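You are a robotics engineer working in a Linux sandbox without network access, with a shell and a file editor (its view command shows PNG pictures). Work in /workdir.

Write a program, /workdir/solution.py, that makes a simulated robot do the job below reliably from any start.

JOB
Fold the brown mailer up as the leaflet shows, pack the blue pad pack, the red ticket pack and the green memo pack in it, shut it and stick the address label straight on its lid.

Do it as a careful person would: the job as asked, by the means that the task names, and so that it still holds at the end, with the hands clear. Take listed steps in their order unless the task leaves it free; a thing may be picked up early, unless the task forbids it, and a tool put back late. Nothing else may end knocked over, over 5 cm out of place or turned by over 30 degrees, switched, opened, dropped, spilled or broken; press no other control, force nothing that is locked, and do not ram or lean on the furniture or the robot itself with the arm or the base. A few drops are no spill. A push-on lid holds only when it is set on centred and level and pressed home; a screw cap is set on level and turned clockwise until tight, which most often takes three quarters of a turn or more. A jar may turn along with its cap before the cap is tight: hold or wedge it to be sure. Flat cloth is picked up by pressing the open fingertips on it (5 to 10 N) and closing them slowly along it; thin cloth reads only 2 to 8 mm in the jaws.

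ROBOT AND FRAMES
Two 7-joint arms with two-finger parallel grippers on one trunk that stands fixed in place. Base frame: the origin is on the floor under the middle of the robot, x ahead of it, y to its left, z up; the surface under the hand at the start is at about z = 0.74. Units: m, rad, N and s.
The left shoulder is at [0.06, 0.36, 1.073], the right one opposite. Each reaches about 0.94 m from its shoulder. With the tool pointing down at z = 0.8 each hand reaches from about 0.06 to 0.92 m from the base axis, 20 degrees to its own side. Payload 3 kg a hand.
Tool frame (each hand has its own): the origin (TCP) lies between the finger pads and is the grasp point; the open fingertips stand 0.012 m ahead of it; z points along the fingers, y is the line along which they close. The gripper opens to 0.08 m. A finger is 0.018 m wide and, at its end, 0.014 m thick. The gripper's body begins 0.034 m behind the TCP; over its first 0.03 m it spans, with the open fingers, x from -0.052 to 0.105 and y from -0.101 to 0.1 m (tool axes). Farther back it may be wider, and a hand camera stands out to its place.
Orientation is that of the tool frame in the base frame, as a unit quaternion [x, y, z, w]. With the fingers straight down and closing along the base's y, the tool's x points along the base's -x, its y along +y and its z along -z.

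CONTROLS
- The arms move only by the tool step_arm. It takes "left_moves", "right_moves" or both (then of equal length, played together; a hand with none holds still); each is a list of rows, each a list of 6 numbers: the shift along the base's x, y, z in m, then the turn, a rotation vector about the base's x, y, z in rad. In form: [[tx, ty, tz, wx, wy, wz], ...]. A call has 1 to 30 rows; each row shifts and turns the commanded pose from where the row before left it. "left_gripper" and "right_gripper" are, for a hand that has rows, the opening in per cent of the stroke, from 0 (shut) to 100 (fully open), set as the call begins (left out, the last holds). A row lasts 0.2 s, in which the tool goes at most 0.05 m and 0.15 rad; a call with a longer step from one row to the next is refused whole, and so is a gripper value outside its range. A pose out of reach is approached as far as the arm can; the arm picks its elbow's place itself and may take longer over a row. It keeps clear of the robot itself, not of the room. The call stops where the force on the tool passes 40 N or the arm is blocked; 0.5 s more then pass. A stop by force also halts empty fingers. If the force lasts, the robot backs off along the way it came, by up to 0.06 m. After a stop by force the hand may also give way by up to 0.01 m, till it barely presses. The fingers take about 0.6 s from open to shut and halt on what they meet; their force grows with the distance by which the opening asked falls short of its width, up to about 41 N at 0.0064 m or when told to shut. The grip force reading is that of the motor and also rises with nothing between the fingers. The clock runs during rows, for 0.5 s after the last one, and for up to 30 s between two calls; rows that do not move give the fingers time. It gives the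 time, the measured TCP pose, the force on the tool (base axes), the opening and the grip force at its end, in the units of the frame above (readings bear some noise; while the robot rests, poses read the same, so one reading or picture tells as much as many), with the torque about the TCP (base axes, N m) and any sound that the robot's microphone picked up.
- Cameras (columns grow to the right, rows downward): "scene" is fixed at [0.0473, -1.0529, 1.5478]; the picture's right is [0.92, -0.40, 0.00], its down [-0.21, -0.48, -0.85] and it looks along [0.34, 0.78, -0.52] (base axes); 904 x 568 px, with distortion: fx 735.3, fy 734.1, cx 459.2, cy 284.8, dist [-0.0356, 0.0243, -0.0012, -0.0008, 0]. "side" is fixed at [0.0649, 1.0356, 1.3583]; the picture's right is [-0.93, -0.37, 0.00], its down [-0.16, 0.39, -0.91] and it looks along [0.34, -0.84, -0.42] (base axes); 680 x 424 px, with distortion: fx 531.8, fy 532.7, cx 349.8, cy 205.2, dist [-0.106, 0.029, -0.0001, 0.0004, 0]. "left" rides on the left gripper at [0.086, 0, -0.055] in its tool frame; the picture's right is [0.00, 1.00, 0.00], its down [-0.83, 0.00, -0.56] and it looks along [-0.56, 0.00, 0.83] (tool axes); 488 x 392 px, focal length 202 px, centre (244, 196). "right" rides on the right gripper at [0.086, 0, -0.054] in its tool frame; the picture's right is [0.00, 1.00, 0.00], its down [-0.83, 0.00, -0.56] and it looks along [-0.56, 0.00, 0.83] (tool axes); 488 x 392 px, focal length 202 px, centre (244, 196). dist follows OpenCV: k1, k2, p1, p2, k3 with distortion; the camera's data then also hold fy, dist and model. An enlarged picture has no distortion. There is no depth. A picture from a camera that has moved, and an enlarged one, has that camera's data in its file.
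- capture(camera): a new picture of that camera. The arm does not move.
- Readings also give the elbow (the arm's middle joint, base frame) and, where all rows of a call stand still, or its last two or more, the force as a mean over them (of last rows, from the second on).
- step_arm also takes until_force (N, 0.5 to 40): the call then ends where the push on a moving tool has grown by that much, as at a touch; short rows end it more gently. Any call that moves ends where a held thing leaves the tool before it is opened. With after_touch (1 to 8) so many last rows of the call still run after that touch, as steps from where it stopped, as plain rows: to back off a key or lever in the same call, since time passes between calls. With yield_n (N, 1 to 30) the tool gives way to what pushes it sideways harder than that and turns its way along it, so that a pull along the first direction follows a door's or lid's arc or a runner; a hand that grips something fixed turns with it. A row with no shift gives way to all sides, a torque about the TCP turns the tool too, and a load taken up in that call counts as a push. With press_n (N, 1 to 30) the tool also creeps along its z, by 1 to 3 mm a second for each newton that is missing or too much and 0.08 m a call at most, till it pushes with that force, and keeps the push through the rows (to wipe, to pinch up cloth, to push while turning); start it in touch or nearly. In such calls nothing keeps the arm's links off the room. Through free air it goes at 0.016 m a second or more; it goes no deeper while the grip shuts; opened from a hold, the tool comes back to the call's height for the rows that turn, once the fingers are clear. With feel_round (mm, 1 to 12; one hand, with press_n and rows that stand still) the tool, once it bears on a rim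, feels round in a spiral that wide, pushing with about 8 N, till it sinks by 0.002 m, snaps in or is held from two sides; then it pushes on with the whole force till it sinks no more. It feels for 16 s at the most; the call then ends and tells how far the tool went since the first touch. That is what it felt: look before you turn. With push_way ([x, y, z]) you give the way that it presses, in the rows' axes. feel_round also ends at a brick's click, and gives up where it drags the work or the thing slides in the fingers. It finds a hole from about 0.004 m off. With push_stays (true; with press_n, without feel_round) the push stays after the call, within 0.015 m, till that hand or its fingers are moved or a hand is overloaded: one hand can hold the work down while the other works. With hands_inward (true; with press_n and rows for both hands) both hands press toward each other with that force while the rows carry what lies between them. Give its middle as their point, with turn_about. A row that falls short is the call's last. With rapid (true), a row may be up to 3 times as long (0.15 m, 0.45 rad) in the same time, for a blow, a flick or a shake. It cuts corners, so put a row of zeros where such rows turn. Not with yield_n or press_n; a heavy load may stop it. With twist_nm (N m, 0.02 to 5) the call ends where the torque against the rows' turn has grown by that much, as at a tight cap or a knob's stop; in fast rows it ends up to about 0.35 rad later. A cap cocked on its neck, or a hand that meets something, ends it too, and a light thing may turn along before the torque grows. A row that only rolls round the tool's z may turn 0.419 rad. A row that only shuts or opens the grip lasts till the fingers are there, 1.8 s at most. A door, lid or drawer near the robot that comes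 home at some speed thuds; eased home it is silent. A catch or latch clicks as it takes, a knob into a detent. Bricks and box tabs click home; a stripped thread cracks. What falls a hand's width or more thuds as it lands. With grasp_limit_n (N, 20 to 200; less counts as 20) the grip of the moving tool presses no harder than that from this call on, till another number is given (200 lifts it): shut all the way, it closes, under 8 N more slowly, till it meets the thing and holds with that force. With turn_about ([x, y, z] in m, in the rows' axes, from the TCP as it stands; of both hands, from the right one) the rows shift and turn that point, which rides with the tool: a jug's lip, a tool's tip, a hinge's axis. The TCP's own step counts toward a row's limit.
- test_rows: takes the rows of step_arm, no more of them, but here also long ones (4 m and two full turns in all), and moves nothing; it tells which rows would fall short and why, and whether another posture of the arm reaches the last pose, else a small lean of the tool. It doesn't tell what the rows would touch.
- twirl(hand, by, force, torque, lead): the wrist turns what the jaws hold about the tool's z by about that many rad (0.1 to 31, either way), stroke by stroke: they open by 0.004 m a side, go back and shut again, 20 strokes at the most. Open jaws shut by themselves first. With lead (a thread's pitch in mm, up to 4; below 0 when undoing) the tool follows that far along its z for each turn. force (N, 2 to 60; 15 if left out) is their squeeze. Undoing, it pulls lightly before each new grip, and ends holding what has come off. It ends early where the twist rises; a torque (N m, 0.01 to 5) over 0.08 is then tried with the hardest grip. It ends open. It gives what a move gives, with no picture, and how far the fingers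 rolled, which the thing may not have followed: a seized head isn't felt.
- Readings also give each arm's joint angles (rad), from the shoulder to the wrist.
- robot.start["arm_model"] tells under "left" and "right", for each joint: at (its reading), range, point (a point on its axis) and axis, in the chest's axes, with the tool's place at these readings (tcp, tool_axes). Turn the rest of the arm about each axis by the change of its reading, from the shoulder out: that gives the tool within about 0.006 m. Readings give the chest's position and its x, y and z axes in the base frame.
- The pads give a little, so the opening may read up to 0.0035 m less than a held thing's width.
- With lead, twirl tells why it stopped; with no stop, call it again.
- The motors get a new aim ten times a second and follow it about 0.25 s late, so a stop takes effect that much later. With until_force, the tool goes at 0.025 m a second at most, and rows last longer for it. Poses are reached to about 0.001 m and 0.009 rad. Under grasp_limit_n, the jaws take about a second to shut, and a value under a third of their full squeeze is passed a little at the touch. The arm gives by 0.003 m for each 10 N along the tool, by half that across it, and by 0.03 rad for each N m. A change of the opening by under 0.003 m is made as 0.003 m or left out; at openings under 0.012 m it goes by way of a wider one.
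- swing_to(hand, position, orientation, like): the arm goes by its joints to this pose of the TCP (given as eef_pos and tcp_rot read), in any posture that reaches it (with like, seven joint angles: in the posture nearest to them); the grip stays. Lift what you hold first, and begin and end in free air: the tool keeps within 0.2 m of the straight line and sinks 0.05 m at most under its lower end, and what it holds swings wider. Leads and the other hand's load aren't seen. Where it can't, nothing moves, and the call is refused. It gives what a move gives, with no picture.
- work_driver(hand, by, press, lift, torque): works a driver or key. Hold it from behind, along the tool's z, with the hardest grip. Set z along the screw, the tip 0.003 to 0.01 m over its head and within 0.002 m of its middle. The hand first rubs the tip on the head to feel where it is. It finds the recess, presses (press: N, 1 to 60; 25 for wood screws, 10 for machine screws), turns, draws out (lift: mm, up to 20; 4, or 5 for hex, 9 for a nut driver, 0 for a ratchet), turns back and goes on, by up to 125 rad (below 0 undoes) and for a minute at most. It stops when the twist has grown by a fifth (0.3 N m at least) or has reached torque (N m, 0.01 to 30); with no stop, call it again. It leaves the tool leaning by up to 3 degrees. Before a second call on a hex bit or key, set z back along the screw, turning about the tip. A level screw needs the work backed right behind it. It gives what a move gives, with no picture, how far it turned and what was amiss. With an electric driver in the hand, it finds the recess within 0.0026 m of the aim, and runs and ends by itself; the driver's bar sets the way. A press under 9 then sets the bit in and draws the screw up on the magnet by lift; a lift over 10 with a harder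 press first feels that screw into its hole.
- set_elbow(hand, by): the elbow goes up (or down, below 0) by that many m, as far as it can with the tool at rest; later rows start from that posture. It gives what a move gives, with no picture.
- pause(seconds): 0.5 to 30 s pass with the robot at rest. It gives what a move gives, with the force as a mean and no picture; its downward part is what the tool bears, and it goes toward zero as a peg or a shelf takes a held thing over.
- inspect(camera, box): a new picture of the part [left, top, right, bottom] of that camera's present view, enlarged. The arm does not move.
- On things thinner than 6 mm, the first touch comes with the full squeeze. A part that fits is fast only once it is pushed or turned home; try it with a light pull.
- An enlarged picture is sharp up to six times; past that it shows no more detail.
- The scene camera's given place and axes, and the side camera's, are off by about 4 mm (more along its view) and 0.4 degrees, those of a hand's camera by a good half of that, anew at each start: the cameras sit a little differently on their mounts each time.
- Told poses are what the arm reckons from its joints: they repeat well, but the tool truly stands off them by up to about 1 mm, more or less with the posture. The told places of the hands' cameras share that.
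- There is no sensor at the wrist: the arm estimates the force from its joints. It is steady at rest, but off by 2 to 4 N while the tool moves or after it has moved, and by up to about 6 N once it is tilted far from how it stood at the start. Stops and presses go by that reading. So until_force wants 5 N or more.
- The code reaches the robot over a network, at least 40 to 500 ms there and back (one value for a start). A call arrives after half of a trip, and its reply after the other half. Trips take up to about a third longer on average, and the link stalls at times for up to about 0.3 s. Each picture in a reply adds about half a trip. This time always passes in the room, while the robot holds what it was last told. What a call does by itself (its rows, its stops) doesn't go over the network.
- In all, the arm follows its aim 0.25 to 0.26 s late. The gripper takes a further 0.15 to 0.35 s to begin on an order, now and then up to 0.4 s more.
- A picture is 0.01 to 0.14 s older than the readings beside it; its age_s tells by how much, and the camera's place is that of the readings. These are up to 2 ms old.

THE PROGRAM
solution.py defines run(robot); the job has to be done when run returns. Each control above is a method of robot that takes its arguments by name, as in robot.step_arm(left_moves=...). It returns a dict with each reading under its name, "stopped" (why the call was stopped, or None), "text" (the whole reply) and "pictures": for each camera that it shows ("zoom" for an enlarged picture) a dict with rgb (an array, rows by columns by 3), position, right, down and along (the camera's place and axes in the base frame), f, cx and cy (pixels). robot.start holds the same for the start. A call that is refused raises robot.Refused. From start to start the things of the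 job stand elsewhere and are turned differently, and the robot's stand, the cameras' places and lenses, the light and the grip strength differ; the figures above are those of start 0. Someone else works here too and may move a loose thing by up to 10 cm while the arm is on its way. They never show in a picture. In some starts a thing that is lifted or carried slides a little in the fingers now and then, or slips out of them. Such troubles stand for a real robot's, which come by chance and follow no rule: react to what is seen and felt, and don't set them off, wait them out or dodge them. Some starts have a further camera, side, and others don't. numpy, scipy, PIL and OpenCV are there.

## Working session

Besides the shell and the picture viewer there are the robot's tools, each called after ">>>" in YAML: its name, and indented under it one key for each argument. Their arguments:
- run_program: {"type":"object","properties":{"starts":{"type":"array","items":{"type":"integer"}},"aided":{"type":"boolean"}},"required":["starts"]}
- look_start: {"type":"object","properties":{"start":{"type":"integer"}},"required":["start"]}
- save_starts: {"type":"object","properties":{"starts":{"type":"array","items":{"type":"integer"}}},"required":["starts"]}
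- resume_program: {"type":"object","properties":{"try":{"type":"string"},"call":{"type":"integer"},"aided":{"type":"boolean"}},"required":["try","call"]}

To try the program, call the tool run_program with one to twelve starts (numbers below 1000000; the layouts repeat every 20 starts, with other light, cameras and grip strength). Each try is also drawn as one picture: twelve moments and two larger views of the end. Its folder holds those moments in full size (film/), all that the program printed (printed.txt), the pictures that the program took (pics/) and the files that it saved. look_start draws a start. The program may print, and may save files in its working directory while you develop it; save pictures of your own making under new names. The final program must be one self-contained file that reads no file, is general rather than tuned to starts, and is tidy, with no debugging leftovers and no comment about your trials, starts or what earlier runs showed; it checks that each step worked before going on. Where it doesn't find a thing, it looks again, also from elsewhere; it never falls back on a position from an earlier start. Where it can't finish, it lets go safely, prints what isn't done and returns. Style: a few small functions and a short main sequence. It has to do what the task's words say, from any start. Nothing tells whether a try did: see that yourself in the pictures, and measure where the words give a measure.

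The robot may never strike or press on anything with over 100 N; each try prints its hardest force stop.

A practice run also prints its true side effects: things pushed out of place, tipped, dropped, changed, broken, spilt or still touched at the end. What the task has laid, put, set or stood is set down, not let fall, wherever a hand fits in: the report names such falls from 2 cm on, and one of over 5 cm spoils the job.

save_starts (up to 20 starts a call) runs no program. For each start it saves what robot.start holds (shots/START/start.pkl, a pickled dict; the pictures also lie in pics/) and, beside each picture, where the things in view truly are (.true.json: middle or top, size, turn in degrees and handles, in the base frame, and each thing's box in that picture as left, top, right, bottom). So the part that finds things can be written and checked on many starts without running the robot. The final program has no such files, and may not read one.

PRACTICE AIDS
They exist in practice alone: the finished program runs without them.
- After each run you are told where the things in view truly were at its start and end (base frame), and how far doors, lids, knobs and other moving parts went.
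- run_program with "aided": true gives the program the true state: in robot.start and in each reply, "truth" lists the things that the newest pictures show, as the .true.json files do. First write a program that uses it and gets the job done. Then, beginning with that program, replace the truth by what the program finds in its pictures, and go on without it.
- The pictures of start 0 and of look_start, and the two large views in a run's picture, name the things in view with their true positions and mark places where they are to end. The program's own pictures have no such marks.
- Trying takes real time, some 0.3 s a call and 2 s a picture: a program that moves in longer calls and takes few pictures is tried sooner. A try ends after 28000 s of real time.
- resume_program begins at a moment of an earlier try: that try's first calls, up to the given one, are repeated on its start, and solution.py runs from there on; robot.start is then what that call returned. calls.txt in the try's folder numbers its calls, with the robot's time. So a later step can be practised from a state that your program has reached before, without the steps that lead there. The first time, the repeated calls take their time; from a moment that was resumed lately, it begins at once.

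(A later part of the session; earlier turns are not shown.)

>>> run_program:
  starts: [22,23,24,25,26,47]
  aided: true

```text
start 22: the program ran to its end; ended at 1257 s after 575 calls; force stops 1, the hardest at 53 N; side effects: none; picture: runs/088_start22/film.png
truly, at the start (base frame, m): brown mailer middle [0.443, 0.019, 0.741], turned -109.0 degrees; blue pad pack middle [0.642, 0.255, 0.748], turned 174.0 degrees; brown mailer inside top [0.447, 0.018, 0.743], turned -109.0 degrees; red ticket pack middle [0.639, 0.143, 0.748], turned -17.0 degrees; green memo pack middle [0.401, 0.231, 0.748], turned -96.0 degrees; address label middle [0.655, -0.303, 0.816], turned -58.0 degrees; brown mailer right back ear middle [0.491, -0.106, 0.741], turned to 0.0 degrees (shut 90.0, open 0.0); brown mailer right inner wall middle [0.38, -0.166, 0.741], turned to -0.0 degrees (shut 90.0, open 0.0); brown mailer right wall top middle [0.392, -0.13, 0.741], turned to -0.0 degrees (shut 90.0, open 0.0); brown mailer left inner wall middle [0.506, 0.204, 0.741], turned to -0.0 degrees (shut 90.0, open 0.0); brown mailer right lid wing middle [0.574, -0.129, 0.741], turned to 0.0 degrees (shut 90.0, open 0.0); brown mailer right outer wall middle [0.404, -0.093, 0.741], turned to -0.0 degrees (shut 90.0, open 0.0); brown mailer left wall top middle [0.494, 0.169, 0.741], turned to -0.0 degrees (shut 90.0, open 0.0); brown mailer left outer wall middle [0.481, 0.132, 0.741], turned to -0.0 degrees (shut 90.0, open 0.0); brown mailer left front ear middle [0.395, 0.144, 0.741], turned to -0.0 degrees (shut 90.0, open 0.0); brown mailer back wall middle [0.525, -0.009, 0.741], turned to -0.0 degrees (shut 90.0, open 0.0)
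truly, at the end (base frame, m): brown mailer middle [0.505, 0.001, 0.741], turned -90.0 degrees; blue pad pack middle [0.505, -0.001, 0.751], turned -88.0 degrees; brown mailer inside top [0.509, 0.001, 0.743], turned -90.0 degrees; red ticket pack middle [0.505, -0.001, 0.767], turned 91.0 degrees; green memo pack middle [0.504, 0.002, 0.783], turned -90.0 degrees; address label middle [0.51, -0.018, 0.812], turned -89.0 degrees; brown mailer right wall top middle [0.505, -0.079, 0.812], turned to 91.1 degrees (shut 90.0, open 0.0); brown mailer left wall top middle [0.504, 0.081, 0.813], turned to 88.1 degrees (shut 90.0, open 0.0); brown mailer right outer wall middle [0.505, -0.083, 0.777], turned to 89.6 degrees (shut 90.0, open 0.0); brown mailer right front ear middle [0.476, -0.079, 0.776], turned to 89.7 degrees (shut 90.0, open 0.0); brown mailer right lid wing middle [0.507, -0.071, 0.784], turned to 89.6 degrees (shut 90.0, open 0.0); brown mailer left outer wall middle [0.504, 0.084, 0.777], turned to 89.6 degrees (shut 90.0, open 0.0); brown mailer right inner wall middle [0.505, -0.076, 0.778], turned to 88.4 degrees (shut 90.0, open 0.0); brown mailer left front ear middle [0.475, 0.081, 0.776], turned to 89.5 degrees (shut 90.0, open 0.0); brown mailer left lid wing middle [0.506, 0.073, 0.784], turned to 89.2 degrees (shut 90.0, open 0.0); brown mailer left inner wall middle [0.504, 0.077, 0.778], turned to 91.3 degrees (shut 90.0, open 0.0)
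truly, parts that move: brown mailer right back ear turns from 90 (shut) to 0 (open) degrees: 0 at the start, -21.9 to 166.8 on the way, 90 at the end; brown mailer right inner wall turns from 90 (shut) to 0 (open) degrees: -0 at the start, -0 to 115 on the way, 88.4 at the end; brown mailer right wall top turns from 90 (shut) to 0 (open) degrees: -0 at the start, -0.5 to 99.1 on the way, 91.1 at the end; brown mailer left inner wall turns from 90 (shut) to 0 (open) degrees: -0 at the start, -0 to 110.3 on the way, 91.3 at the end; brown mailer right lid wing turns from 90 (shut) to 0 (open) degrees: 0 at the start, -12.5 to 162.4 on the way, 89.6 at the end; brown mailer right outer wall turns from 90 (shut) to 0 (open) degrees: -0 at the start, -0 to 90.4 on the way, 89.6 at the end; brown mailer left wall top turns from 90 (shut) to 0 (open) degrees: -0 at the start, -0 to 92 on the way, 88.1 at the end; brown mailer left outer wall turns from 90 (shut) to 0 (open) degrees: -0 at the start, -0 to 90.3 on the way, 89.6 at the end
   #210 lock_side stopped in row 5 (left hand): the held thing left the tool; the commanded pose is now the  []
   #275 lock_side stopped in row 3 (right hand): the held thing left the tool; the commanded pose is now the []
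   #410 stow stopped in row 6 (left hand): the held thing left the tool; the commanded pose is now the  []
put the packs in: the green memo pack is not in the fingers
END #575 1257s cpu 66

start 23: the program ran to its end; ended at 1250 s after 496 calls; force stops 0; side effects: none; picture: runs/088_start23/film.png
truly, at the start (base frame, m): brown mailer middle [0.373, -0.021, 0.741], turned -95.0 degrees; blue pad pack middle [0.555, 0.289, 0.748], turned 167.0 degrees; brown mailer inside top [0.377, -0.021, 0.743], turned -95.0 degrees; red ticket pack middle [0.641, 0.172, 0.748], turned -15.0 degrees; green memo pack middle [0.341, 0.314, 0.748], turned 158.0 degrees; address label middle [0.529, -0.271, 0.816], turned -108.0 degrees; brown mailer right lid wing middle [0.534, -0.135, 0.741], turned to 0.0 degrees (shut 90.0, open 0.0); brown mailer right back ear middle [0.448, -0.131, 0.741], turned to 0.0 degrees (shut 90.0, open 0.0); brown mailer lid middle [0.544, -0.037, 0.741], turned to -0.0 degrees (shut 90.0, open 0.0); brown mailer back wall middle [0.459, -0.029, 0.741], turned to -0.0 degrees (shut 90.0, open 0.0); label feeder middle [0.579, -0.288, 0.777], turned -108.0 degrees; brown mailer tuck flap middle [0.625, -0.045, 0.741], turned to -0.0 degrees (shut 90.0, open 0.0); brown mailer right outer wall middle [0.361, -0.139, 0.741], turned to -0.0 degrees (shut 90.0, open 0.0); brown mailer right wall top middle [0.358, -0.178, 0.741], turned to -0.0 degrees (shut 90.0, open 0.0); brown mailer left lid wing middle [0.553, 0.061, 0.741], turned to 0.0 degrees (shut 90.0, open 0.0); brown mailer left back ear middle [0.467, 0.073, 0.741], turned to 0.0 degrees (shut 90.0, open 0.0)
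truly, at the end (base frame, m): brown mailer middle [0.504, 0.005, 0.741], turned -97.0 degrees; blue pad pack middle [0.505, 0.002, 0.751], turned -97.0 degrees; brown mailer inside top [0.508, 0.004, 0.743], turned -97.0 degrees; red ticket pack middle [0.505, 0.003, 0.767], turned 82.0 degrees; green memo pack middle [0.503, 0.004, 0.783], turned -97.0 degrees; address label middle [0.504, -0.014, 0.812], turned -96.0 degrees; label feeder middle [0.579, -0.287, 0.777], turned -109.0 degrees; brown mailer right wall top middle [0.494, -0.075, 0.812], turned to 90.8 degrees (shut 90.0, open 0.0); brown mailer left wall top middle [0.515, 0.084, 0.813], turned to 89.7 degrees (shut 90.0, open 0.0); brown mailer left front ear middle [0.486, 0.088, 0.776], turned to 89.5 degrees (shut 90.0, open 0.0); brown mailer right outer wall middle [0.493, -0.078, 0.777], turned to 89.6 degrees (shut 90.0, open 0.0); brown mailer left outer wall middle [0.515, 0.088, 0.777], turned to 89.6 degrees (shut 90.0, open 0.0); brown mailer right lid wing middle [0.497, -0.066, 0.784], turned to 93.0 degrees (shut 90.0, open 0.0); brown mailer right inner wall middle [0.494, -0.071, 0.778], turned to 88.6 degrees (shut 90.0, open 0.0); brown mailer left lid wing middle [0.516, 0.076, 0.784], turned to 89.2 degrees (shut 90.0, open 0.0); brown mailer right back ear middle [0.522, -0.078, 0.775], turned to 90.0 degrees (shut 90.0, open 0.0)
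truly, parts that move: brown mailer right lid wing turns from 90 (shut) to 0 (open) degrees: 0 at the start, -12.8 to 165.8 on the way, 93 at the end; brown mailer right back ear turns from 90 (shut) to 0 (open) degrees: 0 at the start, -22.9 to 166.8 on the way, 90 at the end; brown mailer lid turns from 90 (shut) to 0 (open) degrees: -0 at the start, -102.8 to 91.5 on the way, 91.5 at the end; brown mailer back wall turns from 90 (shut) to 0 (open) degrees: -0 at the start, -0 to 146.2 on the way, 91 at the end; brown mailer tuck flap turns from 90 (shut) to 0 (open) degrees: -0 at the start, -0 to 114.5 on the way, 88.1 at the end; brown mailer right outer wall turns from 90 (shut) to 0 (open) degrees: -0 at the start, -0 to 90.4 on the way, 89.6 at the end; brown mailer right wall top turns from 90 (shut) to 0 (open) degrees: -0 at the start, -0.5 to 99 on the way, 90.8 at the end; brown mailer left lid wing turns from 90 (shut) to 0 (open) degrees: 0 at the start, -1.5 to 158.4 on the way, 89.2 at the end
   #171 lock_side stopped in row 5 (left hand): the held thing left the tool; the commanded pose is now the  []
END #496 1249s cpu 61

start 24: the program ran to its end; ended at 1006 s after 445 calls; force stops 4, the hardest at 95 N; side effects: none; picture: runs/088_start24/film.png
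truly, at the start (base frame, m): brown mailer middle [0.526, 0.002, 0.741], turned -77.0 degrees; blue pad pack middle [0.634, 0.336, 0.748], turned -149.0 degrees; brown mailer inside top [0.529, 0.003, 0.743], turned -77.0 degrees; red ticket pack middle [0.63, 0.238, 0.748], turned 179.0 degrees; green memo pack middle [0.443, 0.35, 0.748], turned -125.0 degrees; address label middle [0.632, -0.226, 0.816], turned -82.0 degrees; brown mailer right front ear middle [0.466, -0.117, 0.741], turned to -0.0 degrees (shut 90.0, open 0.0); brown mailer front wall middle [0.441, -0.017, 0.741], turned to 0.0 degrees (shut 90.0, open 0.0); brown mailer right outer wall middle [0.553, -0.114, 0.741], turned to -0.0 degrees (shut 90.0, open 0.0); brown mailer right wall top middle [0.562, -0.151, 0.741], turned to -0.0 degrees (shut 90.0, open 0.0); brown mailer left inner wall middle [0.481, 0.193, 0.741], turned to -0.0 degrees (shut 90.0, open 0.0); brown mailer right inner wall middle [0.57, -0.188, 0.741], turned to -0.0 degrees (shut 90.0, open 0.0); brown mailer right back ear middle [0.632, -0.078, 0.741], turned to 0.0 degrees (shut 90.0, open 0.0); brown mailer back wall middle [0.61, 0.022, 0.741], turned to -0.0 degrees (shut 90.0, open 0.0); brown mailer left wall top middle [0.49, 0.156, 0.741], turned to -0.0 degrees (shut 90.0, open 0.0); brown mailer left front ear middle [0.419, 0.083, 0.741], turned to -0.0 degrees (shut 90.0, open 0.0)
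truly, at the end (base frame, m): brown mailer middle [0.429, -0.151, 0.741], turned -81.0 degrees; blue pad pack middle [0.429, -0.152, 0.751], turned -80.0 degrees; brown mailer inside top [0.433, -0.15, 0.743], turned -81.0 degrees; red ticket pack middle [0.43, -0.15, 0.767], turned -80.0 degrees; green memo pack middle [0.431, -0.15, 0.783], turned -80.0 degrees; address label middle [0.632, -0.226, 0.816], turned -82.0 degrees; brown mailer left lid wing middle [0.497, -0.068, 0.861], turned to 89.5 degrees (shut 90.0, open 0.0); brown mailer right lid wing middle [0.519, -0.21, 0.861], turned to 90.0 degrees (shut 90.0, open 0.0); brown mailer right wall top middle [0.442, -0.23, 0.813], turned to 89.2 degrees (shut 90.0, open 0.0); brown mailer left wall top middle [0.417, -0.072, 0.813], turned to 88.2 degrees (shut 90.0, open 0.0); brown mailer tuck flap middle [0.563, -0.13, 0.899], turned to 58.2 degrees (shut 90.0, open 0.0); brown mailer right outer wall middle [0.442, -0.234, 0.777], turned to 89.6 degrees (shut 90.0, open 0.0); brown mailer left back ear middle [0.446, -0.067, 0.776], turned to 89.5 degrees (shut 90.0, open 0.0); brown mailer right inner wall middle [0.441, -0.227, 0.778], turned to 90.3 degrees (shut 90.0, open 0.0); brown mailer right front ear middle [0.413, -0.235, 0.776], turned to 89.5 degrees (shut 90.0, open 0.0); brown mailer right back ear middle [0.47, -0.226, 0.776], turned to 89.7 degrees (shut 90.0, open 0.0)
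truly, parts that move: brown mailer right front ear turns from 90 (shut) to 0 (open) degrees: -0 at the start, -10.2 to 156.9 on the way, 89.5 at the end; brown mailer front wall turns from 90 (shut) to 0 (open) degrees: 0 at the start, 0 to 140 on the way, 89.7 at the end; brown mailer right outer wall turns from 90 (shut) to 0 (open) degrees: -0 at the start, -0 to 90.4 on the way, 89.6 at the end; brown mailer right wall top turns from 90 (shut) to 0 (open) degrees: -0 at the start, -0.5 to 99.2 on the way, 89.2 at the end; brown mailer left inner wall turns from 90 (shut) to 0 (open) degrees: -0 at the start, -0 to 117.4 on the way, 91.2 at the end; brown mailer right inner wall turns from 90 (shut) to 0 (open) degrees: -0 at the start, -0 to 111.5 on the way, 90.3 at the end; brown mailer right back ear turns from 90 (shut) to 0 (open) degrees: 0 at the start, -17 to 166.7 on the way, 89.7 at the end; brown mailer back wall turns from 90 (shut) to 0 (open) degrees: -0 at the start, -0 to 143.9 on the way, 89.3 at the end
 #185 448s locate_all blue NOT FOUND [630.1 338.9  30.6] q0.21 s0.25 err[-3.9  2.9 -0.4]
 #185 448s locate_all green NOT FOUND [440.4 350.8  54.6] q0.00 s0.17 err[-2.6  0.8 -0.4]
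   #229 raise_side stopped in row 3 (right hand): the held thing left the tool; the commanded pose is now the []
   #373 stow stopped in row 1 (right hand): the force on the tool passed its limit at 40 N (the reading []
put the packs in: left hand: stopped in row 1 (right hand): the force on the tool passed its limit at 40 N (the readings are from after the stop); the commanded pose is n
   #406 fetch stopped in row 14 (left hand): the force on the tool passed its limit at 95 N (the reading []
put the packs in: left hand: stopped in row 14 (left hand): the force on the tool passed its limit at 95 N (the readings are from after the stop) (hand on the other arm);
   #439 fetch stopped in row 14 (left hand): the force on the tool passed its limit at 52 N (the reading []
put the packs in: left hand: stopped in row 14 (left hand): the force on the tool passed its limit at 52 N (the readings are from after the stop) (hand on the other arm);
NOT DONE

start 25: the program ran to its end; ended at 1181 s after 509 calls; force stops 1, the hardest at 40 N; side effects: address label is still touched; picture: runs/088_start25/film.png
truly, at the start (base frame, m): brown mailer middle [0.409, 0.103, 0.741], turned -94.0 degrees; blue pad pack middle [0.614, 0.412, 0.748], turned -138.0 degrees; brown mailer inside top [0.413, 0.103, 0.743], turned -94.0 degrees; red ticket pack middle [0.605, 0.283, 0.748], turned 180.0 degrees; green memo pack middle [0.392, 0.375, 0.748], turned 18.0 degrees; address label middle [0.559, -0.188, 0.816], turned -75.0 degrees; brown mailer left inner wall middle [0.422, 0.298, 0.741], turned to -0.0 degrees (shut 90.0, open 0.0); brown mailer left wall top middle [0.419, 0.261, 0.741], turned to -0.0 degrees (shut 90.0, open 0.0); brown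 mailer left outer wall middle [0.417, 0.222, 0.741], turned to -0.0 degrees (shut 90.0, open 0.0); brown mailer left front ear middle [0.33, 0.211, 0.741], turned to -0.0 degrees (shut 90.0, open 0.0); brown mailer right outer wall middle [0.401, -0.016, 0.741], turned to -0.0 degrees (shut 90.0, open 0.0); brown mailer right wall top middle [0.398, -0.054, 0.741], turned to -0.0 degrees (shut 90.0, open 0.0); brown mailer right inner wall middle [0.396, -0.092, 0.741], turned to -0.0 degrees (shut 90.0, open 0.0); brown mailer left back ear middle [0.501, 0.2, 0.741], turned to 0.0 degrees (shut 90.0, open 0.0); brown mailer right back ear middle [0.487, -0.005, 0.741], turned to 0.0 degrees (shut 90.0, open 0.0); brown mailer right front ear middle [0.317, 0.006, 0.741], turned to -0.0 degrees (shut 90.0, open 0.0)
truly, at the end (base frame, m): brown mailer middle [0.501, 0.0, 0.741], turned -89.0 degrees; blue pad pack middle [0.501, -0.002, 0.751], turned -89.0 degrees; brown mailer inside top [0.505, 0.0, 0.743], turned -89.0 degrees; red ticket pack middle [0.501, 0.0, 0.767], turned -89.0 degrees; green memo pack middle [0.5, 0.003, 0.783], turned 90.0 degrees; address label middle [0.747, 0.037, 0.989], turned -108.0 degrees; mailer leaflet middle [0.851, 0.01, 0.873], turned -106.0 degrees; brown mailer left wall top middle [0.501, 0.08, 0.813], turned to 85.0 degrees (shut 90.0, open 0.0); brown mailer left outer wall middle [0.501, 0.084, 0.777], turned to 89.6 degrees (shut 90.0, open 0.0); brown mailer left front ear middle [0.472, 0.08, 0.776], turned to 89.5 degrees (shut 90.0, open 0.0); brown mailer left lid wing middle [0.503, 0.072, 0.784], turned to 90.5 degrees (shut 90.0, open 0.0); brown mailer left inner wall middle [0.501, 0.077, 0.778], turned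 to 94.4 degrees (shut 90.0, open 0.0); brown mailer left back ear middle [0.529, 0.081, 0.775], turned to 89.5 degrees (shut 90.0, open 0.0); brown mailer back wall middle [0.552, 0.001, 0.777], turned to 91.0 degrees (shut 90.0, open 0.0); brown mailer lid middle [0.502, 0.0, 0.81], turned to 91.5 degrees (shut 90.0, open 0.0); brown mailer front wall middle [0.449, 0.0, 0.777], turned to 89.4 degrees (shut 90.0, open 0.0)
truly, parts that move: brown mailer left inner wall turns from 90 (shut) to 0 (open) degrees: -0 at the start, -0 to 110.5 on the way, 94.4 at the end; brown mailer left wall top turns from 90 (shut) to 0 (open) degrees: -0 at the start, -0 to 91 on the way, 85 at the end; brown mailer left outer wall turns from 90 (shut) to 0 (open) degrees: -0 at the start, -0 to 90.4 on the way, 89.6 at the end; brown mailer left front ear turns from 90 (shut) to 0 (open) degrees: -0 at the start, -6.7 to 156.2 on the way, 89.5 at the end; brown mailer right outer wall turns from 90 (shut) to 0 (open) degrees: -0 at the start, -0 to 90.4 on the way, 89.6 at the end; brown mailer right wall top turns from 90 (shut) to 0 (open) degrees: -0 at the start, -0.4 to 99.3 on the way, 89.6 at the end; brown mailer right inner wall turns from 90 (shut) to 0 (open) degrees: -0 at the start, -0 to 112.8 on the way, 89.8 at the end; brown mailer left back ear turns from 90 (shut) to 0 (open) degrees: 0 at the start, -21.5 to 155.8 on the way, 89.5 at the end
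   #38 drag stopped in row 3 (left hand): the force on the tool passed its limit at 40 N (the readings []
   #197 lock_side stopped in row 4 (left hand): the held thing left the tool; the commanded pose is now the  []
 #211 513s locate_all blue NOT FOUND [607.4 413.3  42.5] q1.00 s0.54 err[-6.6  1.3  0.5]
 #211 513s locate_all green NOT FOUND [458.2 398.9  22.7] q0.75 s0.38 err[-1.8 -1.1  0.7]
 #300 737s locate_all blue NOT FOUND [607.2 415.4  42.7] q0.00 s0.58 err[-6.8  3.4  0.7]
 #300 737s locate_all green NOT FOUND [457.6 399.3  22.6] q0.00 s0.33 err[-2.4 -0.7  0.6]
 #470 1096s straighten_label white NOT FOUND [498.2 -11.9   0.8] q0.22 s0.92 err[-2.8  2.1 -1.2] tilt34 slope33 pitch0 z123
lay the label on the lid: the label is not in the fingers
 #478 1113s bring_label white NOT FOUND [ 558.5 -185.3   15.4] q0.18 s0.58 err[ 47.5  95.7 -77.6] tilt92 slope0 pitch0 z76
 #481 1123s bring_label white NOT FOUND [ 558.5 -185.3   15.4] q0.41 s0.58 err[ 47.5  93.7 -73.6] tilt89 slope0 pitch0 z76
 #484 1132s bring_label white NOT FOUND [ 558.5 -185.3   15.4] q0.39 s0.58 err[49.5 93.7 81.4] tilt86 slope0 pitch0 z76
lay the label on the lid: cannot find the address label
 #503 1168s peel white NOT FOUND [855.6  63.9 -60.9] q0.48 s0.83 err[ 74.6   1.9 -68.9] tilt106 slope0 pitch0 z76
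   #504 park  ['right hand out of reach, approached as far as the arm can: row 7 (row 7: the arm is stretched; short by 0.009 ']
lay the label on the lid: right hand: out of reach
   #506 let_go  ['right hand out of reach, approached as far as the arm can: row 3 (row 3: the arm is stretched; short by 0.009 ']
right hand: out of reach
   #507 let_go  ['right hand out of reach, approached as far as the arm can: row 1']
   #509 let_go  ['right hand out of reach, approached as far as the arm can: row 3 (row 3: the arm is stretched; short by 0.009 ']
right hand: out of reach
NOT DONE

start 26: the program ran to its end; ended at 1174 s after 504 calls; force stops 2, the hardest at 55 N; side effects: address label is still touched; picture: runs/088_start26/film.png
truly, at the start (base frame, m): brown mailer middle [0.402, 0.108, 0.741], turned -102.0 degrees; blue pad pack middle [0.686, 0.348, 0.748], turned 79.0 degrees; brown mailer inside top [0.406, 0.107, 0.743], turned -102.0 degrees; red ticket pack middle [0.565, 0.309, 0.748], turned 161.0 degrees; green memo pack middle [0.566, 0.422, 0.748], turned 48.0 degrees; address label middle [0.599, -0.173, 0.816], turned -67.0 degrees; label feeder middle [0.648, -0.152, 0.777], turned -67.0 degrees; brown mailer right lid wing middle [0.549, -0.024, 0.741], turned to 0.0 degrees (shut 90.0, open 0.0); brown mailer tuck flap middle [0.651, 0.055, 0.741], turned to -0.0 degrees (shut 90.0, open 0.0); mailer leaflet middle [0.861, 0.076, 0.873], turned -85.0 degrees; brown mailer left inner wall middle [0.443, 0.299, 0.741], turned to -0.0 degrees (shut 90.0, open 0.0); brown mailer left wall top middle [0.435, 0.262, 0.741], turned to -0.0 degrees (shut 90.0, open 0.0); brown mailer lid middle [0.571, 0.072, 0.741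], turned to -0.0 degrees (shut 90.0, open 0.0); brown mailer right back ear middle [0.464, -0.01, 0.741], turned to 0.0 degrees (shut 90.0, open 0.0); brown mailer left outer wall middle [0.427, 0.224, 0.741], turned to -0.0 degrees (shut 90.0, open 0.0); brown mailer left back ear middle [0.507, 0.19, 0.741], turned to 0.0 degrees (shut 90.0, open 0.0)
truly, at the end (base frame, m): brown mailer middle [0.506, 0.003, 0.741], turned -91.0 degrees; blue pad pack middle [0.505, 0.001, 0.751], turned 90.0 degrees; brown mailer inside top [0.51, 0.003, 0.743], turned -91.0 degrees; red ticket pack middle [0.505, 0.002, 0.767], turned -91.0 degrees; green memo pack middle [0.505, 0.005, 0.783], turned 89.0 degrees; address label middle [0.509, -0.261, 0.98], turned -87.0 degrees; brown mailer right wall top middle [0.505, -0.077, 0.813], turned to 89.3 degrees (shut 90.0, open 0.0); brown mailer left wall top middle [0.507, 0.084, 0.813], turned to 88.1 degrees (shut 90.0, open 0.0); brown mailer right outer wall middle [0.505, -0.08, 0.777], turned to 89.6 degrees (shut 90.0, open 0.0); brown mailer right front ear middle [0.476, -0.076, 0.776], turned to 89.7 degrees (shut 90.0, open 0.0); brown mailer left outer wall middle [0.507, 0.087, 0.777], turned to 89.6 degrees (shut 90.0, open 0.0); brown mailer right lid wing middle [0.507, -0.069, 0.784], turned to 90.3 degrees (shut 90.0, open 0.0); brown mailer left front ear middle [0.478, 0.084, 0.776], turned to 89.5 degrees (shut 90.0, open 0.0); brown mailer right inner wall middle [0.505, -0.073, 0.778], turned to 90.1 degrees (shut 90.0, open 0.0); brown mailer left lid wing middle [0.509, 0.076, 0.784], turned to 89.2 degrees (shut 90.0, open 0.0); brown mailer left inner wall middle [0.507, 0.08, 0.778], turned to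 91.3 degrees (shut 90.0, open 0.0)
truly, parts that move: brown mailer right lid wing turns from 90 (shut) to 0 (open) degrees: 0 at the start, -12.4 to 163.1 on the way, 90.3 at the end; brown mailer tuck flap turns from 90 (shut) to 0 (open) degrees: -0 at the start, -0 to 114.3 on the way, 88.1 at the end; brown mailer left inner wall turns from 90 (shut) to 0 (open) degrees: -0 at the start, -0 to 110.7 on the way, 91.3 at the end; brown mailer left wall top turns from 90 (shut) to 0 (open) degrees: -0 at the start, -0 to 93.7 on the way, 88.1 at the end; brown mailer lid turns from 90 (shut) to 0 (open) degrees: -0 at the start, -102.1 to 91.5 on the way, 91.5 at the end; brown mailer right back ear turns from 90 (shut) to 0 (open) degrees: 0 at the start, -21.9 to 165.7 on the way, 90 at the end; brown mailer left outer wall turns from 90 (shut) to 0 (open) degrees: -0 at the start, -0 to 90.4 on the way, 89.6 at the end; brown mailer left back ear turns from 90 (shut) to 0 (open) degrees: 0 at the start, -21.9 to 152.8 on the way, 89.5 at the end
   #50 drag stopped in row 7 (left hand): the force on the tool passed its limit at 40 N (the readings []
   #208 lock_side stopped in row 5 (left hand): the held thing left the tool; the commanded pose is now the  []
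   #210 lock_side stopped in row 5 (left hand): the held thing left the tool; the commanded pose is now the  []
   #215 lock_side stopped in row 3 (left hand): the force on the tool passed its limit at 55 N (the readings []
 #226 542s locate_all red NOT FOUND [438.1 452.9  -0.2] q0.00 s0.83 err[-2.9  2.9  0.8]
 #226 542s locate_all green NOT FOUND [563.8 421.4  47.7] q0.95 s0.17 err[-2.2 -0.6 -0.3]
 #288 697s locate_all red NOT FOUND [438.1 452.9  -0.2] q1.00 s0.83 err[-2.9  2.9  0.8]
 #312 755s locate_all blue NOT FOUND [695.1 398.3  45.2] q0.00 s0.25 err[-3.9  0.3  0.2]
 #312 755s locate_all red NOT FOUND [438.1 452.9  -0.2] q0.00 s0.58 err[-2.9  2.9  0.8]
 #312 755s locate_all green NOT FOUND [562.7 420.6  48.2] q0.00 s0.08 err[-3.3 -1.4  0.2]
 #346 832s locate_all red NOT FOUND [438.1 452.9  -0.2] q0.00 s0.58 err[-2.9  2.9  0.8]
 #369 875s put_in blue NOT FOUND [695.1 397.8  45.2] q1.00 s0.08 err[-3.9 -0.2  0.2]
 #385 910s put_in red NOT FOUND [438.1 452.9  -0.2] q0.00 s0.00 err[-2.9  2.9  0.8]
 #401 946s put_in green NOT FOUND [562.8 420.7  48.3] q0.00 s0.00 err[-3.2 -1.3  0.3]
 #482 1116s straighten_label white NOT FOUND [506.9  -8.6  -0.4] q0.41 s0.58 err[-1.1  2.4 -1.4] tilt33 slope33 pitch0 z123
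lay the label on the lid: the label is not in the fingers
 #490 1133s bring_label white NOT FOUND [ 598.  -171.3   22.6] q0.21 s0.00 err[88.  86.7 22.6] tilt90 slope0 pitch0 z76
 #493 1142s bring_label white NOT FOUND [ 598.  -171.3   22.6] q0.15 s0.00 err[88.  86.7 21.6] tilt90 slope0 pitch0 z76
 #496 1152s bring_label white NOT FOUND [ 598.  -171.3   22.6] q0.60 s0.00 err[88.  90.7 22.6] tilt90 slope0 pitch0 z76
lay the label on the lid: cannot find the address label
 #498 1152s bring_label white NOT FOUND [ 598.  -171.3   22.6] q0.17 s0.00 err[88.  90.7 22.6] tilt90 slope0 pitch0 z76
 #501 1164s bring_label white NOT FOUND [ 598.  -171.3   22.6] q0.17 s0.00 err[88.  90.7 23.6] tilt90 slope0 pitch0 z76
 #504 1174s bring_label white NOT FOUND [ 598.  -171.3   22.6] q0.46 s0.00 err[89.  89.7 19.6] tilt90 slope0 pitch0 z76
lay the label on the lid: cannot find the address label
NOT DONE

start 47: the program ran to its end; ended at 1210 s after 551 calls; force stops 0; side effects: none; picture: runs/088_start47/film.png
truly, at the start (base frame, m): brown mailer middle [0.492, -0.128, 0.741], turned -91.0 degrees; blue pad pack middle [0.752, 0.134, 0.748], turned 48.0 degrees; brown mailer inside top [0.496, -0.128, 0.743], turned -91.0 degrees; red ticket pack middle [0.393, 0.155, 0.748], turned 97.0 degrees; green memo pack middle [0.542, 0.174, 0.748], turned 7.0 degrees; address label middle [0.59, -0.323, 0.816], turned -101.0 degrees; label feeder middle [0.642, -0.333, 0.777], turned -101.0 degrees; brown mailer left inner wall middle [0.494, 0.067, 0.741], turned to -0.0 degrees (shut 90.0, open 0.0); brown mailer left wall top middle [0.494, 0.03, 0.741], turned to -0.0 degrees (shut 90.0, open 0.0); brown mailer right back ear middle [0.576, -0.232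, 0.741], turned to 0.0 degrees (shut 90.0, open 0.0); brown mailer right inner wall middle [0.489, -0.324, 0.741], turned to -0.0 degrees (shut 90.0, open 0.0); brown mailer right wall top middle [0.489, -0.286, 0.741], turned to -0.0 degrees (shut 90.0, open 0.0); brown mailer left outer wall middle [0.493, -0.009, 0.741], turned to -0.0 degrees (shut 90.0, open 0.0); brown mailer right outer wall middle [0.49, -0.247, 0.741], turned to -0.0 degrees (shut 90.0, open 0.0); brown mailer left back ear middle [0.579, -0.027, 0.741], turned to 0.0 degrees (shut 90.0, open 0.0); brown mailer right lid wing middle [0.662, -0.229, 0.741], turned to 0.0 degrees (shut 90.0, open 0.0)
truly, at the end (base frame, m): brown mailer middle [0.499, 0.0, 0.741], turned -91.0 degrees; blue pad pack middle [0.5, -0.004, 0.751], turned 88.0 degrees; brown mailer inside top [0.503, 0.0, 0.743], turned -91.0 degrees; red ticket pack middle [0.5, -0.002, 0.767], turned -90.0 degrees; green memo pack middle [0.501, -0.002, 0.783], turned 89.0 degrees; address label middle [0.5, -0.016, 0.812], turned -87.0 degrees; brown mailer right wall top middle [0.498, -0.08, 0.813], turned to 90.2 degrees (shut 90.0, open 0.0); brown mailer left wall top middle [0.5, 0.08, 0.813], turned to 88.7 degrees (shut 90.0, open 0.0); label feeder middle [0.642, -0.332, 0.777], turned -101.0 degrees; brown mailer right outer wall middle [0.498, -0.083, 0.777], turned to 89.6 degrees (shut 90.0, open 0.0); brown mailer right front ear middle [0.469, -0.079, 0.776], turned to 89.5 degrees (shut 90.0, open 0.0); brown mailer right lid wing middle [0.5, -0.071, 0.784], turned to 92.3 degrees (shut 90.0, open 0.0); brown mailer left outer wall middle [0.5, 0.084, 0.777], turned to 89.6 degrees (shut 90.0, open 0.0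); brown mailer right inner wall middle [0.498, -0.076, 0.778], turned to 89.3 degrees (shut 90.0, open 0.0); brown mailer left front ear middle [0.471, 0.081, 0.776], turned to 89.5 degrees (shut 90.0, open 0.0); brown mailer left lid wing middle [0.502, 0.072, 0.784], turned to 90.0 degrees (shut 90.0, open 0.0)
truly, parts that move: brown mailer left inner wall turns from 90 (shut) to 0 (open) degrees: -0 at the start, -0 to 111.2 on the way, 90.7 at the end; brown mailer left wall top turns from 90 (shut) to 0 (open) degrees: -0 at the start, -0 to 92 on the way, 88.7 at the end; brown mailer right back ear turns from 90 (shut) to 0 (open) degrees: 0 at the start, -17.4 to 167.7 on the way, 90 at the end; brown mailer right inner wall turns from 90 (shut) to 0 (open) degrees: -0 at the start, -0 to 113 on the way, 89.3 at the end; brown mailer right wall top turns from 90 (shut) to 0 (open) degrees: -0 at the start, -0.4 to 98.7 on the way, 90.2 at the end; brown mailer left outer wall turns from 90 (shut) to 0 (open) degrees: -0 at the start, -0 to 90.4 on the way, 89.6 at the end; brown mailer right outer wall turns from 90 (shut) to 0 (open) degrees: -0 at the start, -0 to 90.3 on the way, 89.6 at the end; brown mailer left back ear turns from 90 (shut) to 0 (open) degrees: 0 at the start, -17.4 to 152.6 on the way, 89.5 at the end
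 #61 124s locate_all red NOT FOUND [552.  259.5  -0.4] q1.00 s0.75 err[ 2.  -0.5 -0.4]
fold the right wing: swing_to refused: it found no way there; nothing moved
END #551 1210s cpu 67
```

```bash
cd /workdir && cat src/c.py | sed -n 1,400p
```

```text
class Bench:
    """The robot, the table and what is known of the things on it."""

    def __init__(self, robot):
        self.robot, self.readings, self.clicks, self.script = robot, robot.start, 0, None
        self.hands = self.right, self.left = Hand(self, 'right', -1), Hand(self, 'left', 1)
        self.mailer = Thing('brown mailer', 'brown', mailer_panels())
        self.mailer.state['x'], self.mailer.slack['pitch'] = 450, 0.5
        self.packs = [Pack('blue pad pack', 'blue', 120, 52), Pack('red ticket pack', 'red', 100, 50),
                      Pack('green memo pack', 'green', 85, 55)]
        self.label = Thing('address label', 'white', LABEL_PANELS)
        self.label.state['z'] = LABEL_HEIGHT
        self.views = self.table = self.clutter = self.claimed = None
        self.last_moved = self.right

    @property
    def rehearsing(self):
        return self.script is not None

    @property
    def loose_packs(self):
        return [pack for pack in self.packs if not pack.state['z']]

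    def call(self, control, **arguments):
        try:
            self.readings = getattr(self.robot, control)(**arguments)
        except self.robot.Refused as refusal:
            raise Trouble(f'{control} refused: {refusal}')
        self.clicks += 'click' in self.readings['text']
        return self.readings

    def check(self, condition, complaint):
        if not (condition or self.rehearsing):
            raise Trouble(complaint)

    def rehearse(self, action):
        """The action's script: (hand, pose, whether the hand may take a new posture there), step by step."""
        actors = [*self.hands, self.mailer, self.label, *self.packs]
        saved = [{key: copy(value) if isinstance(value, dict) else value for key, value in vars(actor).items()}
                 for actor in actors]
        outer, self.script = self.script, []
        action()
        script, self.script = self.script, outer
        for actor, attributes in zip(actors, saved):
            vars(actor).update(attributes)
        return script

    def recognise(self, thing, views):
        """Fit the thing where it is expected, else wherever on the table it shows."""
        expected = dict(thing.state)
        for anywhere in (False, True):
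            if anywhere:
                search(thing, views, GRID[::2, ::2][self.table[::2, ::2]])
            near = [view for view in views if view.seen(thing.frame[:3, 3])[2] < FARTHEST]
            if near and fit(thing, near) > 0.55 and showing(thing, near) > 0.22:
                thing.fresh = []
                return True
            thing.state.update(expected)
        return False

    def look(self, *things):
        """Look at the things from where the hands are; returns those that are not seen."""
        if self.rehearsing:
            return []
        self.views = [hand.view() for hand in self.hands]
        return [thing for thing in things if not self.recognise(thing, self.views)]

    def locate(self, *things, others=()):
        """Find the things, from more places if need be; the others are only noted where they show."""
        missing = [thing for thing in self.look(*things, *others) if thing in things]
        for hand in self.hands[::-1]:
            if missing and hand.parked:
                hand.look_down()
                self.views.append(hand.view())
                hand.park()
                missing = [thing for thing in missing if not self.recognise(thing, self.views)]
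        if missing:
            raise Trouble(f'cannot find the {missing[0].name}')

    def locate_all(self):
        self.locate(self.mailer, others=self.loose_packs)

    def survey(self):
        """Find the table and the things, and learn from the flat blank how the cameras sit."""
        views = []
        for hand in self.hands:
            hand.mount[:] = 0
            hand.look_down()
            views.append(hand.view())
        self.table = footprint([GRID[bare_table(views)]])
        search(self.mailer, views, GRID[::2, ::2][self.table[::2, ::2]])
        self.check(fit(self.mailer, views) > 0.3, f'cannot find the {self.mailer.name}')
        close_ups = []
        for hand in self.hands:
            hand.travel(self.mailer.tool(160 * hand.out + 50 * H, -H, hand.out), grip=80)
            close_ups.append(hand.view())
            hand.park()
            views.append(hand.view())
        agreement = fit(self.mailer, views + close_ups, [hand.mount for hand in self.hands])
        self.check(agreement > 0.7, f'cannot find the {self.mailer.name}')
        bare = bare_table(views)
        self.table = footprint([GRID[bare]])
        for thing in (*self.packs, self.label):
            if not self.recognise(thing, views):
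                self.locate(thing)
        known = footprint([solid for thing in (self.mailer, *self.packs) for solid in thing.solids(thing.frame)])
        known = grown(known, 7) | grown(footprint([placed(self.label.frame, FEEDER)]), 15)
        self.clutter = grown(shrunk(shrunk(self.table, 5) & ~bare & ~known, 5), 5)

    def under_packs(self, but=None):
        return footprint([pack.solids(pack.frame)[0] for pack in self.loose_packs if pack is not but])

    def best_place(self, action, liked, places, pack_room=0, keep_off=()):
        """The one of the places (x, y, yaw) for the mailer, near the liked one, with room for the action.

        In a rehearsal, packs can still be set aside; the room that is needed is then noted in `claimed`.
        """
        box, script = self.mailer, self.rehearse(action)
        own = filled(box.solids(np.eye(4)))
        cost, hands = (((places - liked) / (50, 70, 15)) ** 2).sum(1), []
        for hand in {hand for hand, _, _ in script}:
            poses = np.linalg.inv(box.frame) @ [pose for mover, pose, _ in script if mover is hand]
            hands += [np.c_[placed(pose, HAND_BALLS[:, :3]), HAND_BALLS[:, 3]] for pose in poses]
            cost += 0.02 * hand.arm.stretch(poses, places) ** 2
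        hands = np.concatenate(hands)

        def crowding(mask, top):
            on_the_way = [lack(mask, own, top, box.place + share * (places - box.place), 0) for share in (0.3, 0.6)]
            return (np.array([lack(mask, np.r_[own, hands], top, places, 15), *on_the_way]) ** 2).sum(0)

        cost += np.minimum(0.05 * crowding(self.under_packs(), PACK_HEIGHT + 5), 3 if self.rehearsing else np.inf)
        cost += 0.1 * crowding(footprint([placed(self.label.frame, FEEDER)]), LABEL_HEIGHT + 12)
        cost += 0.05 * crowding(self.clutter, TALL)
        cost += lack(self.table, hands, -3, places, 8) ** 2
        if box.state['front'] > 45:
            cost += lack(~self.table, own[np.abs(own[:, 1]) < 200], CARD, places, 12) ** 2
        if pack_room:
            cost += 0.02 * lack(self.under_packs(), own, np.inf, places, pack_room) ** 2
        if len(keep_off):
            cost += 0.05 * lack(footprint(keep_off), own, np.inf, places, 0) ** 2
        best = places[cost.argmin()]
        if self.rehearsing:
            way = box.place + np.linspace(0, 1, 8)[:, None] * (best - box.place)
            self.claimed |= covered(own, PACK_HEIGHT + 5, way) | covered(hands, PACK_HEIGHT + 5, best[None])
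        return dict(zip(('x', 'y', 'yaw'), best))

    def spare_place(self, pack):
        """A place for the pack outside the claimed room, where it is easy to pick up again."""
        places = np.mgrid[280:740:10, 100:520:10, -90:90:22.5].reshape(3, -1).T
        own = filled(pack.solids(np.eye(4)))
        cost = (((places - pack.place) / (120, 120, 120)) ** 2).sum(1)
        cost += 0.01 * self.left.arm.stretch(tool(60 * H, -H, U)[None], places, least=320) ** 2
        others, mailer = self.under_packs(but=pack), footprint(self.mailer.solids(self.mailer.frame))
        for mask, wanted, weight in ((self.claimed, 28, 0.05), (self.clutter, 90, 0.05), (others, 35, 0.05),
                                     (others, 24, 5), (mailer, 12, 5), (~self.table, 20, 0.05), (~self.table, 10, 50)):
            cost += weight * lack(mask, own, np.inf, places, wanted) ** 2
        return dict(zip(('x', 'y', 'yaw'), places[cost.argmin()]))

    def let_go(self):
        """Open the hands and take them clear, the working one first; one that is hemmed in tries again."""
        for attempt, hand in enumerate(2 * [self.last_moved, self.last_moved.other]):
            try:
                if not hand.parked:
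                    if attempt > 1:
                        self.call('set_elbow', hand=hand.name, by=0.1)
                    hand.aim = hand.measured()
                    hand.grip(max(40, 1000 * hand.reading('gripper_width')))
                    hand.rise(60)
                    hand.park()
            except Trouble as trouble:
                print(trouble)
        self.mailer.state['pitch'] = 0.0


def perform(hand, *ways):
    """Act in the easiest of the ways, after the parked hand has taken the best posture for it."""
    if hand.bench.rehearsing:
        hand.bench.script.append((hand, hand.aim, True))
        ways[0]()
    else:
        ways[hand.take_posture([hand.bench.rehearse(way) for way in ways])]()


def approach(hand, thing, pose, grip, height=200):
    """Go to `pose()` beside a loose thing, and follow it if it has been moved meanwhile."""
    for _ in range(4):
        before = thing.place
        hand.travel(pose(), grip, height)
        if hand.bench.look(thing):
            hand.park()
            hand.bench.locate(thing)
        elif np.abs(thing.place - before).max() < 4:
            return
    raise Trouble(f'the {thing.name} does not stay in place')


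# ------------------------------------------------ holding and moving the mailer

def pin(hand, box, point, toward, tilt, x, force=28, grip=72):
    """Press the fingertips on a flat panel, with the hand leaning out of the way."""
    def pose():
        return box.tool(point + CARD * H, lean(toward, tilt), x, (9 * np.sign(toward @ x), 0, 12))

    approach(hand, box, lambda: rigid(30 * H) @ pose(), grip)
    hand.touch(pose())
    hand.press(force)


def unpin(hand):
    hand.rise(40)
    hand.park()


def drag(hand, box, place, top):
    """Shift the mailer under pressing fingertips; it lags behind them by about a fifth."""
    approach(hand, box, lambda: box.tool((10, 0, top + 25), -H, -U), 72)
    hand.touch(box.tool((10, 0, top), -H, -U))
    shift = np.array([place['x'] - box.state['x'], place['y'] - box.state['y'], 0])
    hand.go(wait=4, press_n=12, push_way=[0, 0, -1])
    hand.go(rigid(1.2 * shift) @ hand.aim, step=4, press_n=12, push_way=[0, 0, -1])
    box.state.update(place)
    unpin(hand)
    hand.bench.locate(box)


def front_grip(hand, box, fold, back=0):
    grip = tool(FRONT_CREASE + 58 * hand.out + (52 + back) * H, lean(hand.out, 20), hand.out)
    return box.frame @ about(FRONT_CREASE, (fold - 90) * V) @ grip


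def hold_front(hand, box):
    """Pinch the front wall and stand it upright."""
    approach(hand, box, lambda: front_grip(hand, box, box.state['front'], 50), 44)
    hand.go(front_grip(hand, box, box.state['front']), step=15)
    hand.grip(0)
    hand.bench.check(hand.holds(0.5, 6), 'missed the front wall')
    hand.go(*[front_grip(hand, box, fold) for fold in np.linspace(box.state['front'], 90, 4)], step=8)
    box.state['front'] = 90


def release_front(hand, box):
    hand.grip(50)
    hand.go(front_grip(hand, box, 85, 60), step=20)


def side_grip(hand, box, back=0):
    fingers = lean(-U, 25)
    return box.tool(-29.5 * U + 80 * hand.out + 62 * H - back * fingers, fingers, -U)


def hold_side(hand, box):
    approach(hand, box, lambda: side_grip(hand, box, 60), 40, height=270)
    hand.go(side_grip(hand, box), step=15)
    hand.grip(0)
    hand.bench.check(hand.holds(4, 14), 'missed the side wall')


def release_side(hand, box):
    hand.grip(40)
    hand.go(side_grip(hand, box, 70), step=20)


def pin_rim(hand, box):
    """Press on the outer edge of a side wall, which leaves the inside and the lid's way free."""
    def pose():
        return box.tool(-8 * U + 80 * hand.out + 77.7 * H, lean(hand.out, 38), hand.out, (-9, 0, 12))

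    approach(hand, box, lambda: moved(pose(), box.frame[:3, :3] @ (30 * hand.out + 12 * H)), 0)
    hand.touch(pose())
    hand.press(22)


def carry(hand, box, step=12, **goal):
    """Bring the held mailer to a new place, pitch or fold of its front wall."""
    def front_wall():
        return box.frame @ about(FRONT_CREASE, box.state['front'] * V)

    grip, start, poses = np.linalg.inv(front_wall()) @ hand.aim, dict(box.state), []
    for share in np.linspace(0, 1, 9)[1:]:
        box.state.update({key: start[key] + share * (end - start[key]) for key, end in goal.items()})
        poses.append(front_wall() @ grip)
    hand.go(*poses, step=step)
    hand.bench.check(hand.holds(0.5, 14), f'the {box.name} slipped out of the fingers')


# -------------------------------------------------------------------- folding

def on_panel(crease, flat, fold, reach, off=MID):
    """A point `reach` along a panel that is folded up from `flat`, and `off` behind its middle."""
    return crease + reach * arc(flat, H, fold) + off * arc(flat, H, fold - 90)


def resting(point, normal, z, x, y=0, half=13.5):
    """The tool pose whose fingertip, centred on the tool's `y`, rests on a plane through the point."""
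    axes = tool(point, z, x)[:3, :3]
    return tool(point + normal * (np.abs(normal @ axes) @ (9, half, 0)), z, x, (0, y, 12))


def under_front(hand, box, fold, reach, tilt, depth=2):
    point = on_panel(FRONT_CREASE + 35 * hand.out, -U, fold, reach)
    return box.tool(point, lean(-U, tilt), -U, (-9, 0, depth))


def lift_front_wall(hand, box):
    """Feel for the edge of the overhanging wall and lift it far enough to break its crease."""
    def at(fold, reach):
        return under_front(hand, box, fold, reach, min(14 + fold / 4, 24))

    hand.travel(at(20, 90), 0)
    hand.go(at(0, 84), at(0, 76), step=10)
    hand.go(at(0, 66), step=1, wait=0, until_force=6)
    hand.other.press(12)
    if not hand.bench.rehearsing:
        felt = twist(at(0, 70), hand.aim)[0] * (1, 1, 0)
        box.put(rigid(np.clip(felt, -4, 4)) @ box.frame)
    hand.go(*[at(fold, 69) for fold in range(4, 40, 5)], step=4, wait=0)
    hand.go(*[at(fold, 68) for fold in (45, 52, 60)], step=8)
    hand.go(at(45, 70), at(30, 72), at(30, 90), step=15)


def fold_front_wall(hand, box):
    """Get under the lifted wall and bend it well past upright."""
    def at(*where):
        return under_front(hand, box, *where)

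    hand.travel(at(25, 95, 16), 0)
    hand.go(at(12, 82, 16), *[at(fold, 66, min(14 + fold / 4, 24)) for fold in range(12, 76, 7)], step=8, wait=0)
    hand.go(*[at(fold, 58, 23, 12) for fold in (*range(85, 136, 10), 143)], step=6, wait=50)
    hand.go(*[at(fold, 60, 20, 12) for fold in (130, 110, 90, 70)], at(55, 70, 20, 12), at(65, 130, 10, 12), step=20)


def break_back_crease(holder, box):
    """Swing the base up against the pinned back wall, which leaves the lid standing off the table."""
    hand, front = holder.other, box.state['front']
    pin(hand, box, 100 * U + 52 * hand.out, U, 36, -U, force=20, grip=30)
    carry(holder, box, step=15, pitch=64, front=front - 40)
    carry(holder, box, step=15, pitch=20, front=front - 12)
    hand.go(moved(hand.aim, 60 * hand.out + 200 * H), step=20)
    hand.reckon()
    carry(holder, box, step=15, pitch=0, front=front)


def under_tuck(hand, box, fold, v=67.5):
    point = on_panel(BACK_CREASE + v * hand.out, U, fold, 190, 17)
    return box.tool(point, lean(hand.out, 55), -hand.out, (0, 0, -3))


def reach_under_tuck(hand, box):
    hand.travel(under_tuck(hand, box, 20, 100), 0, height=150)
    hand.go(*[under_tuck(hand, box, fold) for fold in (20, 32, 38)], step=15)


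def sweep_back_wall(hand, box):
    """With a finger under the tuck's side edge, take the lid and the back wall over."""
    hand.go(*[under_tuck(hand, box, fold) for fold in (44, 52, *range(60, 131, 10), 136, 142)], step=20, wait=50)
    hand.go(*[under_tuck(hand, box, fold) for fold in (130, 115, 100, 85, 70)], under_tuck(hand, box, 68, 190))


def crease_back_wall(hand, box):
    """Push on the back wall itself, so that it stays upright."""
    def at(fold):
        point = on_panel(BACK_CREASE + 35 * hand.out, U, fold, 60)
        return box.frame @ resting(point, arc(U, H, fold - 90), lean(U, np.clip(130 - fold, 5, 50)), U)

    behind_lid = (235 * np.cos(np.radians(box.state['back'])) - 4) * U + 40 * H
    behind_lid = moved(at(66), box.frame[:3, :3] @ behind_lid)
    hand.travel(behind_lid, 0, height=290)
    above = upright(moved(behind_lid, 195 * H))
    hand.go(*map(at, (66, 78, 90, 100, 110)), step=8)
    hand.go(*map(at, (120, 128, 134, 140, 144, 148)), step=4, wait=50)
    hand.go(*map(at, (135, 120, 105, 90, 75, 66)), behind_lid, above, step=20)


def nudge_back_wall(hand, box):
    """Tip the standing lid forward: the back ears pass the side wall's top only from an upright back wall."""
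    def at(fold, reach=215):
        return box.tool(on_panel(BACK_CREASE + 45 * hand.out, U, fold, reach, 10.5), -H, -U)

    hand.travel(at(55), 0, height=270)
    hand.go(*map(at, (65, 75, 85, 100)), step=15, wait=4)
    hand.go(*map(at, (85, 75, 70)), at(70, 260), step=20)


def fold_front_ear(hand, box):
    def at(fold, reach=36):
        behind = arc(-U, hand.out, fold)
        point = -BASE_U * U + EAR_V * hand.out + 38 * H + reach * arc(hand.out, U, fold)
        point += behind * (MID + np.abs(behind) @ (9, 6.75, 0))
        return box.tool(point, -H, -U, (0, -42.75 * hand.sign, 12))

    hand.travel(at(-15), 72)
    hand.go(*map(at, (*range(0, 136, 15), 145, 152)), step=8, wait=25)
    hand.go(*map(at, (130, 110, 90, 70)), at(70, 100), step=20)


def fold_back_ear(hand, box):
    """Hook the ear from behind with one finger, the hand leaning clear of the standing lid."""
    def at(fold, tilt, height=42, du=0, dv=0):
```

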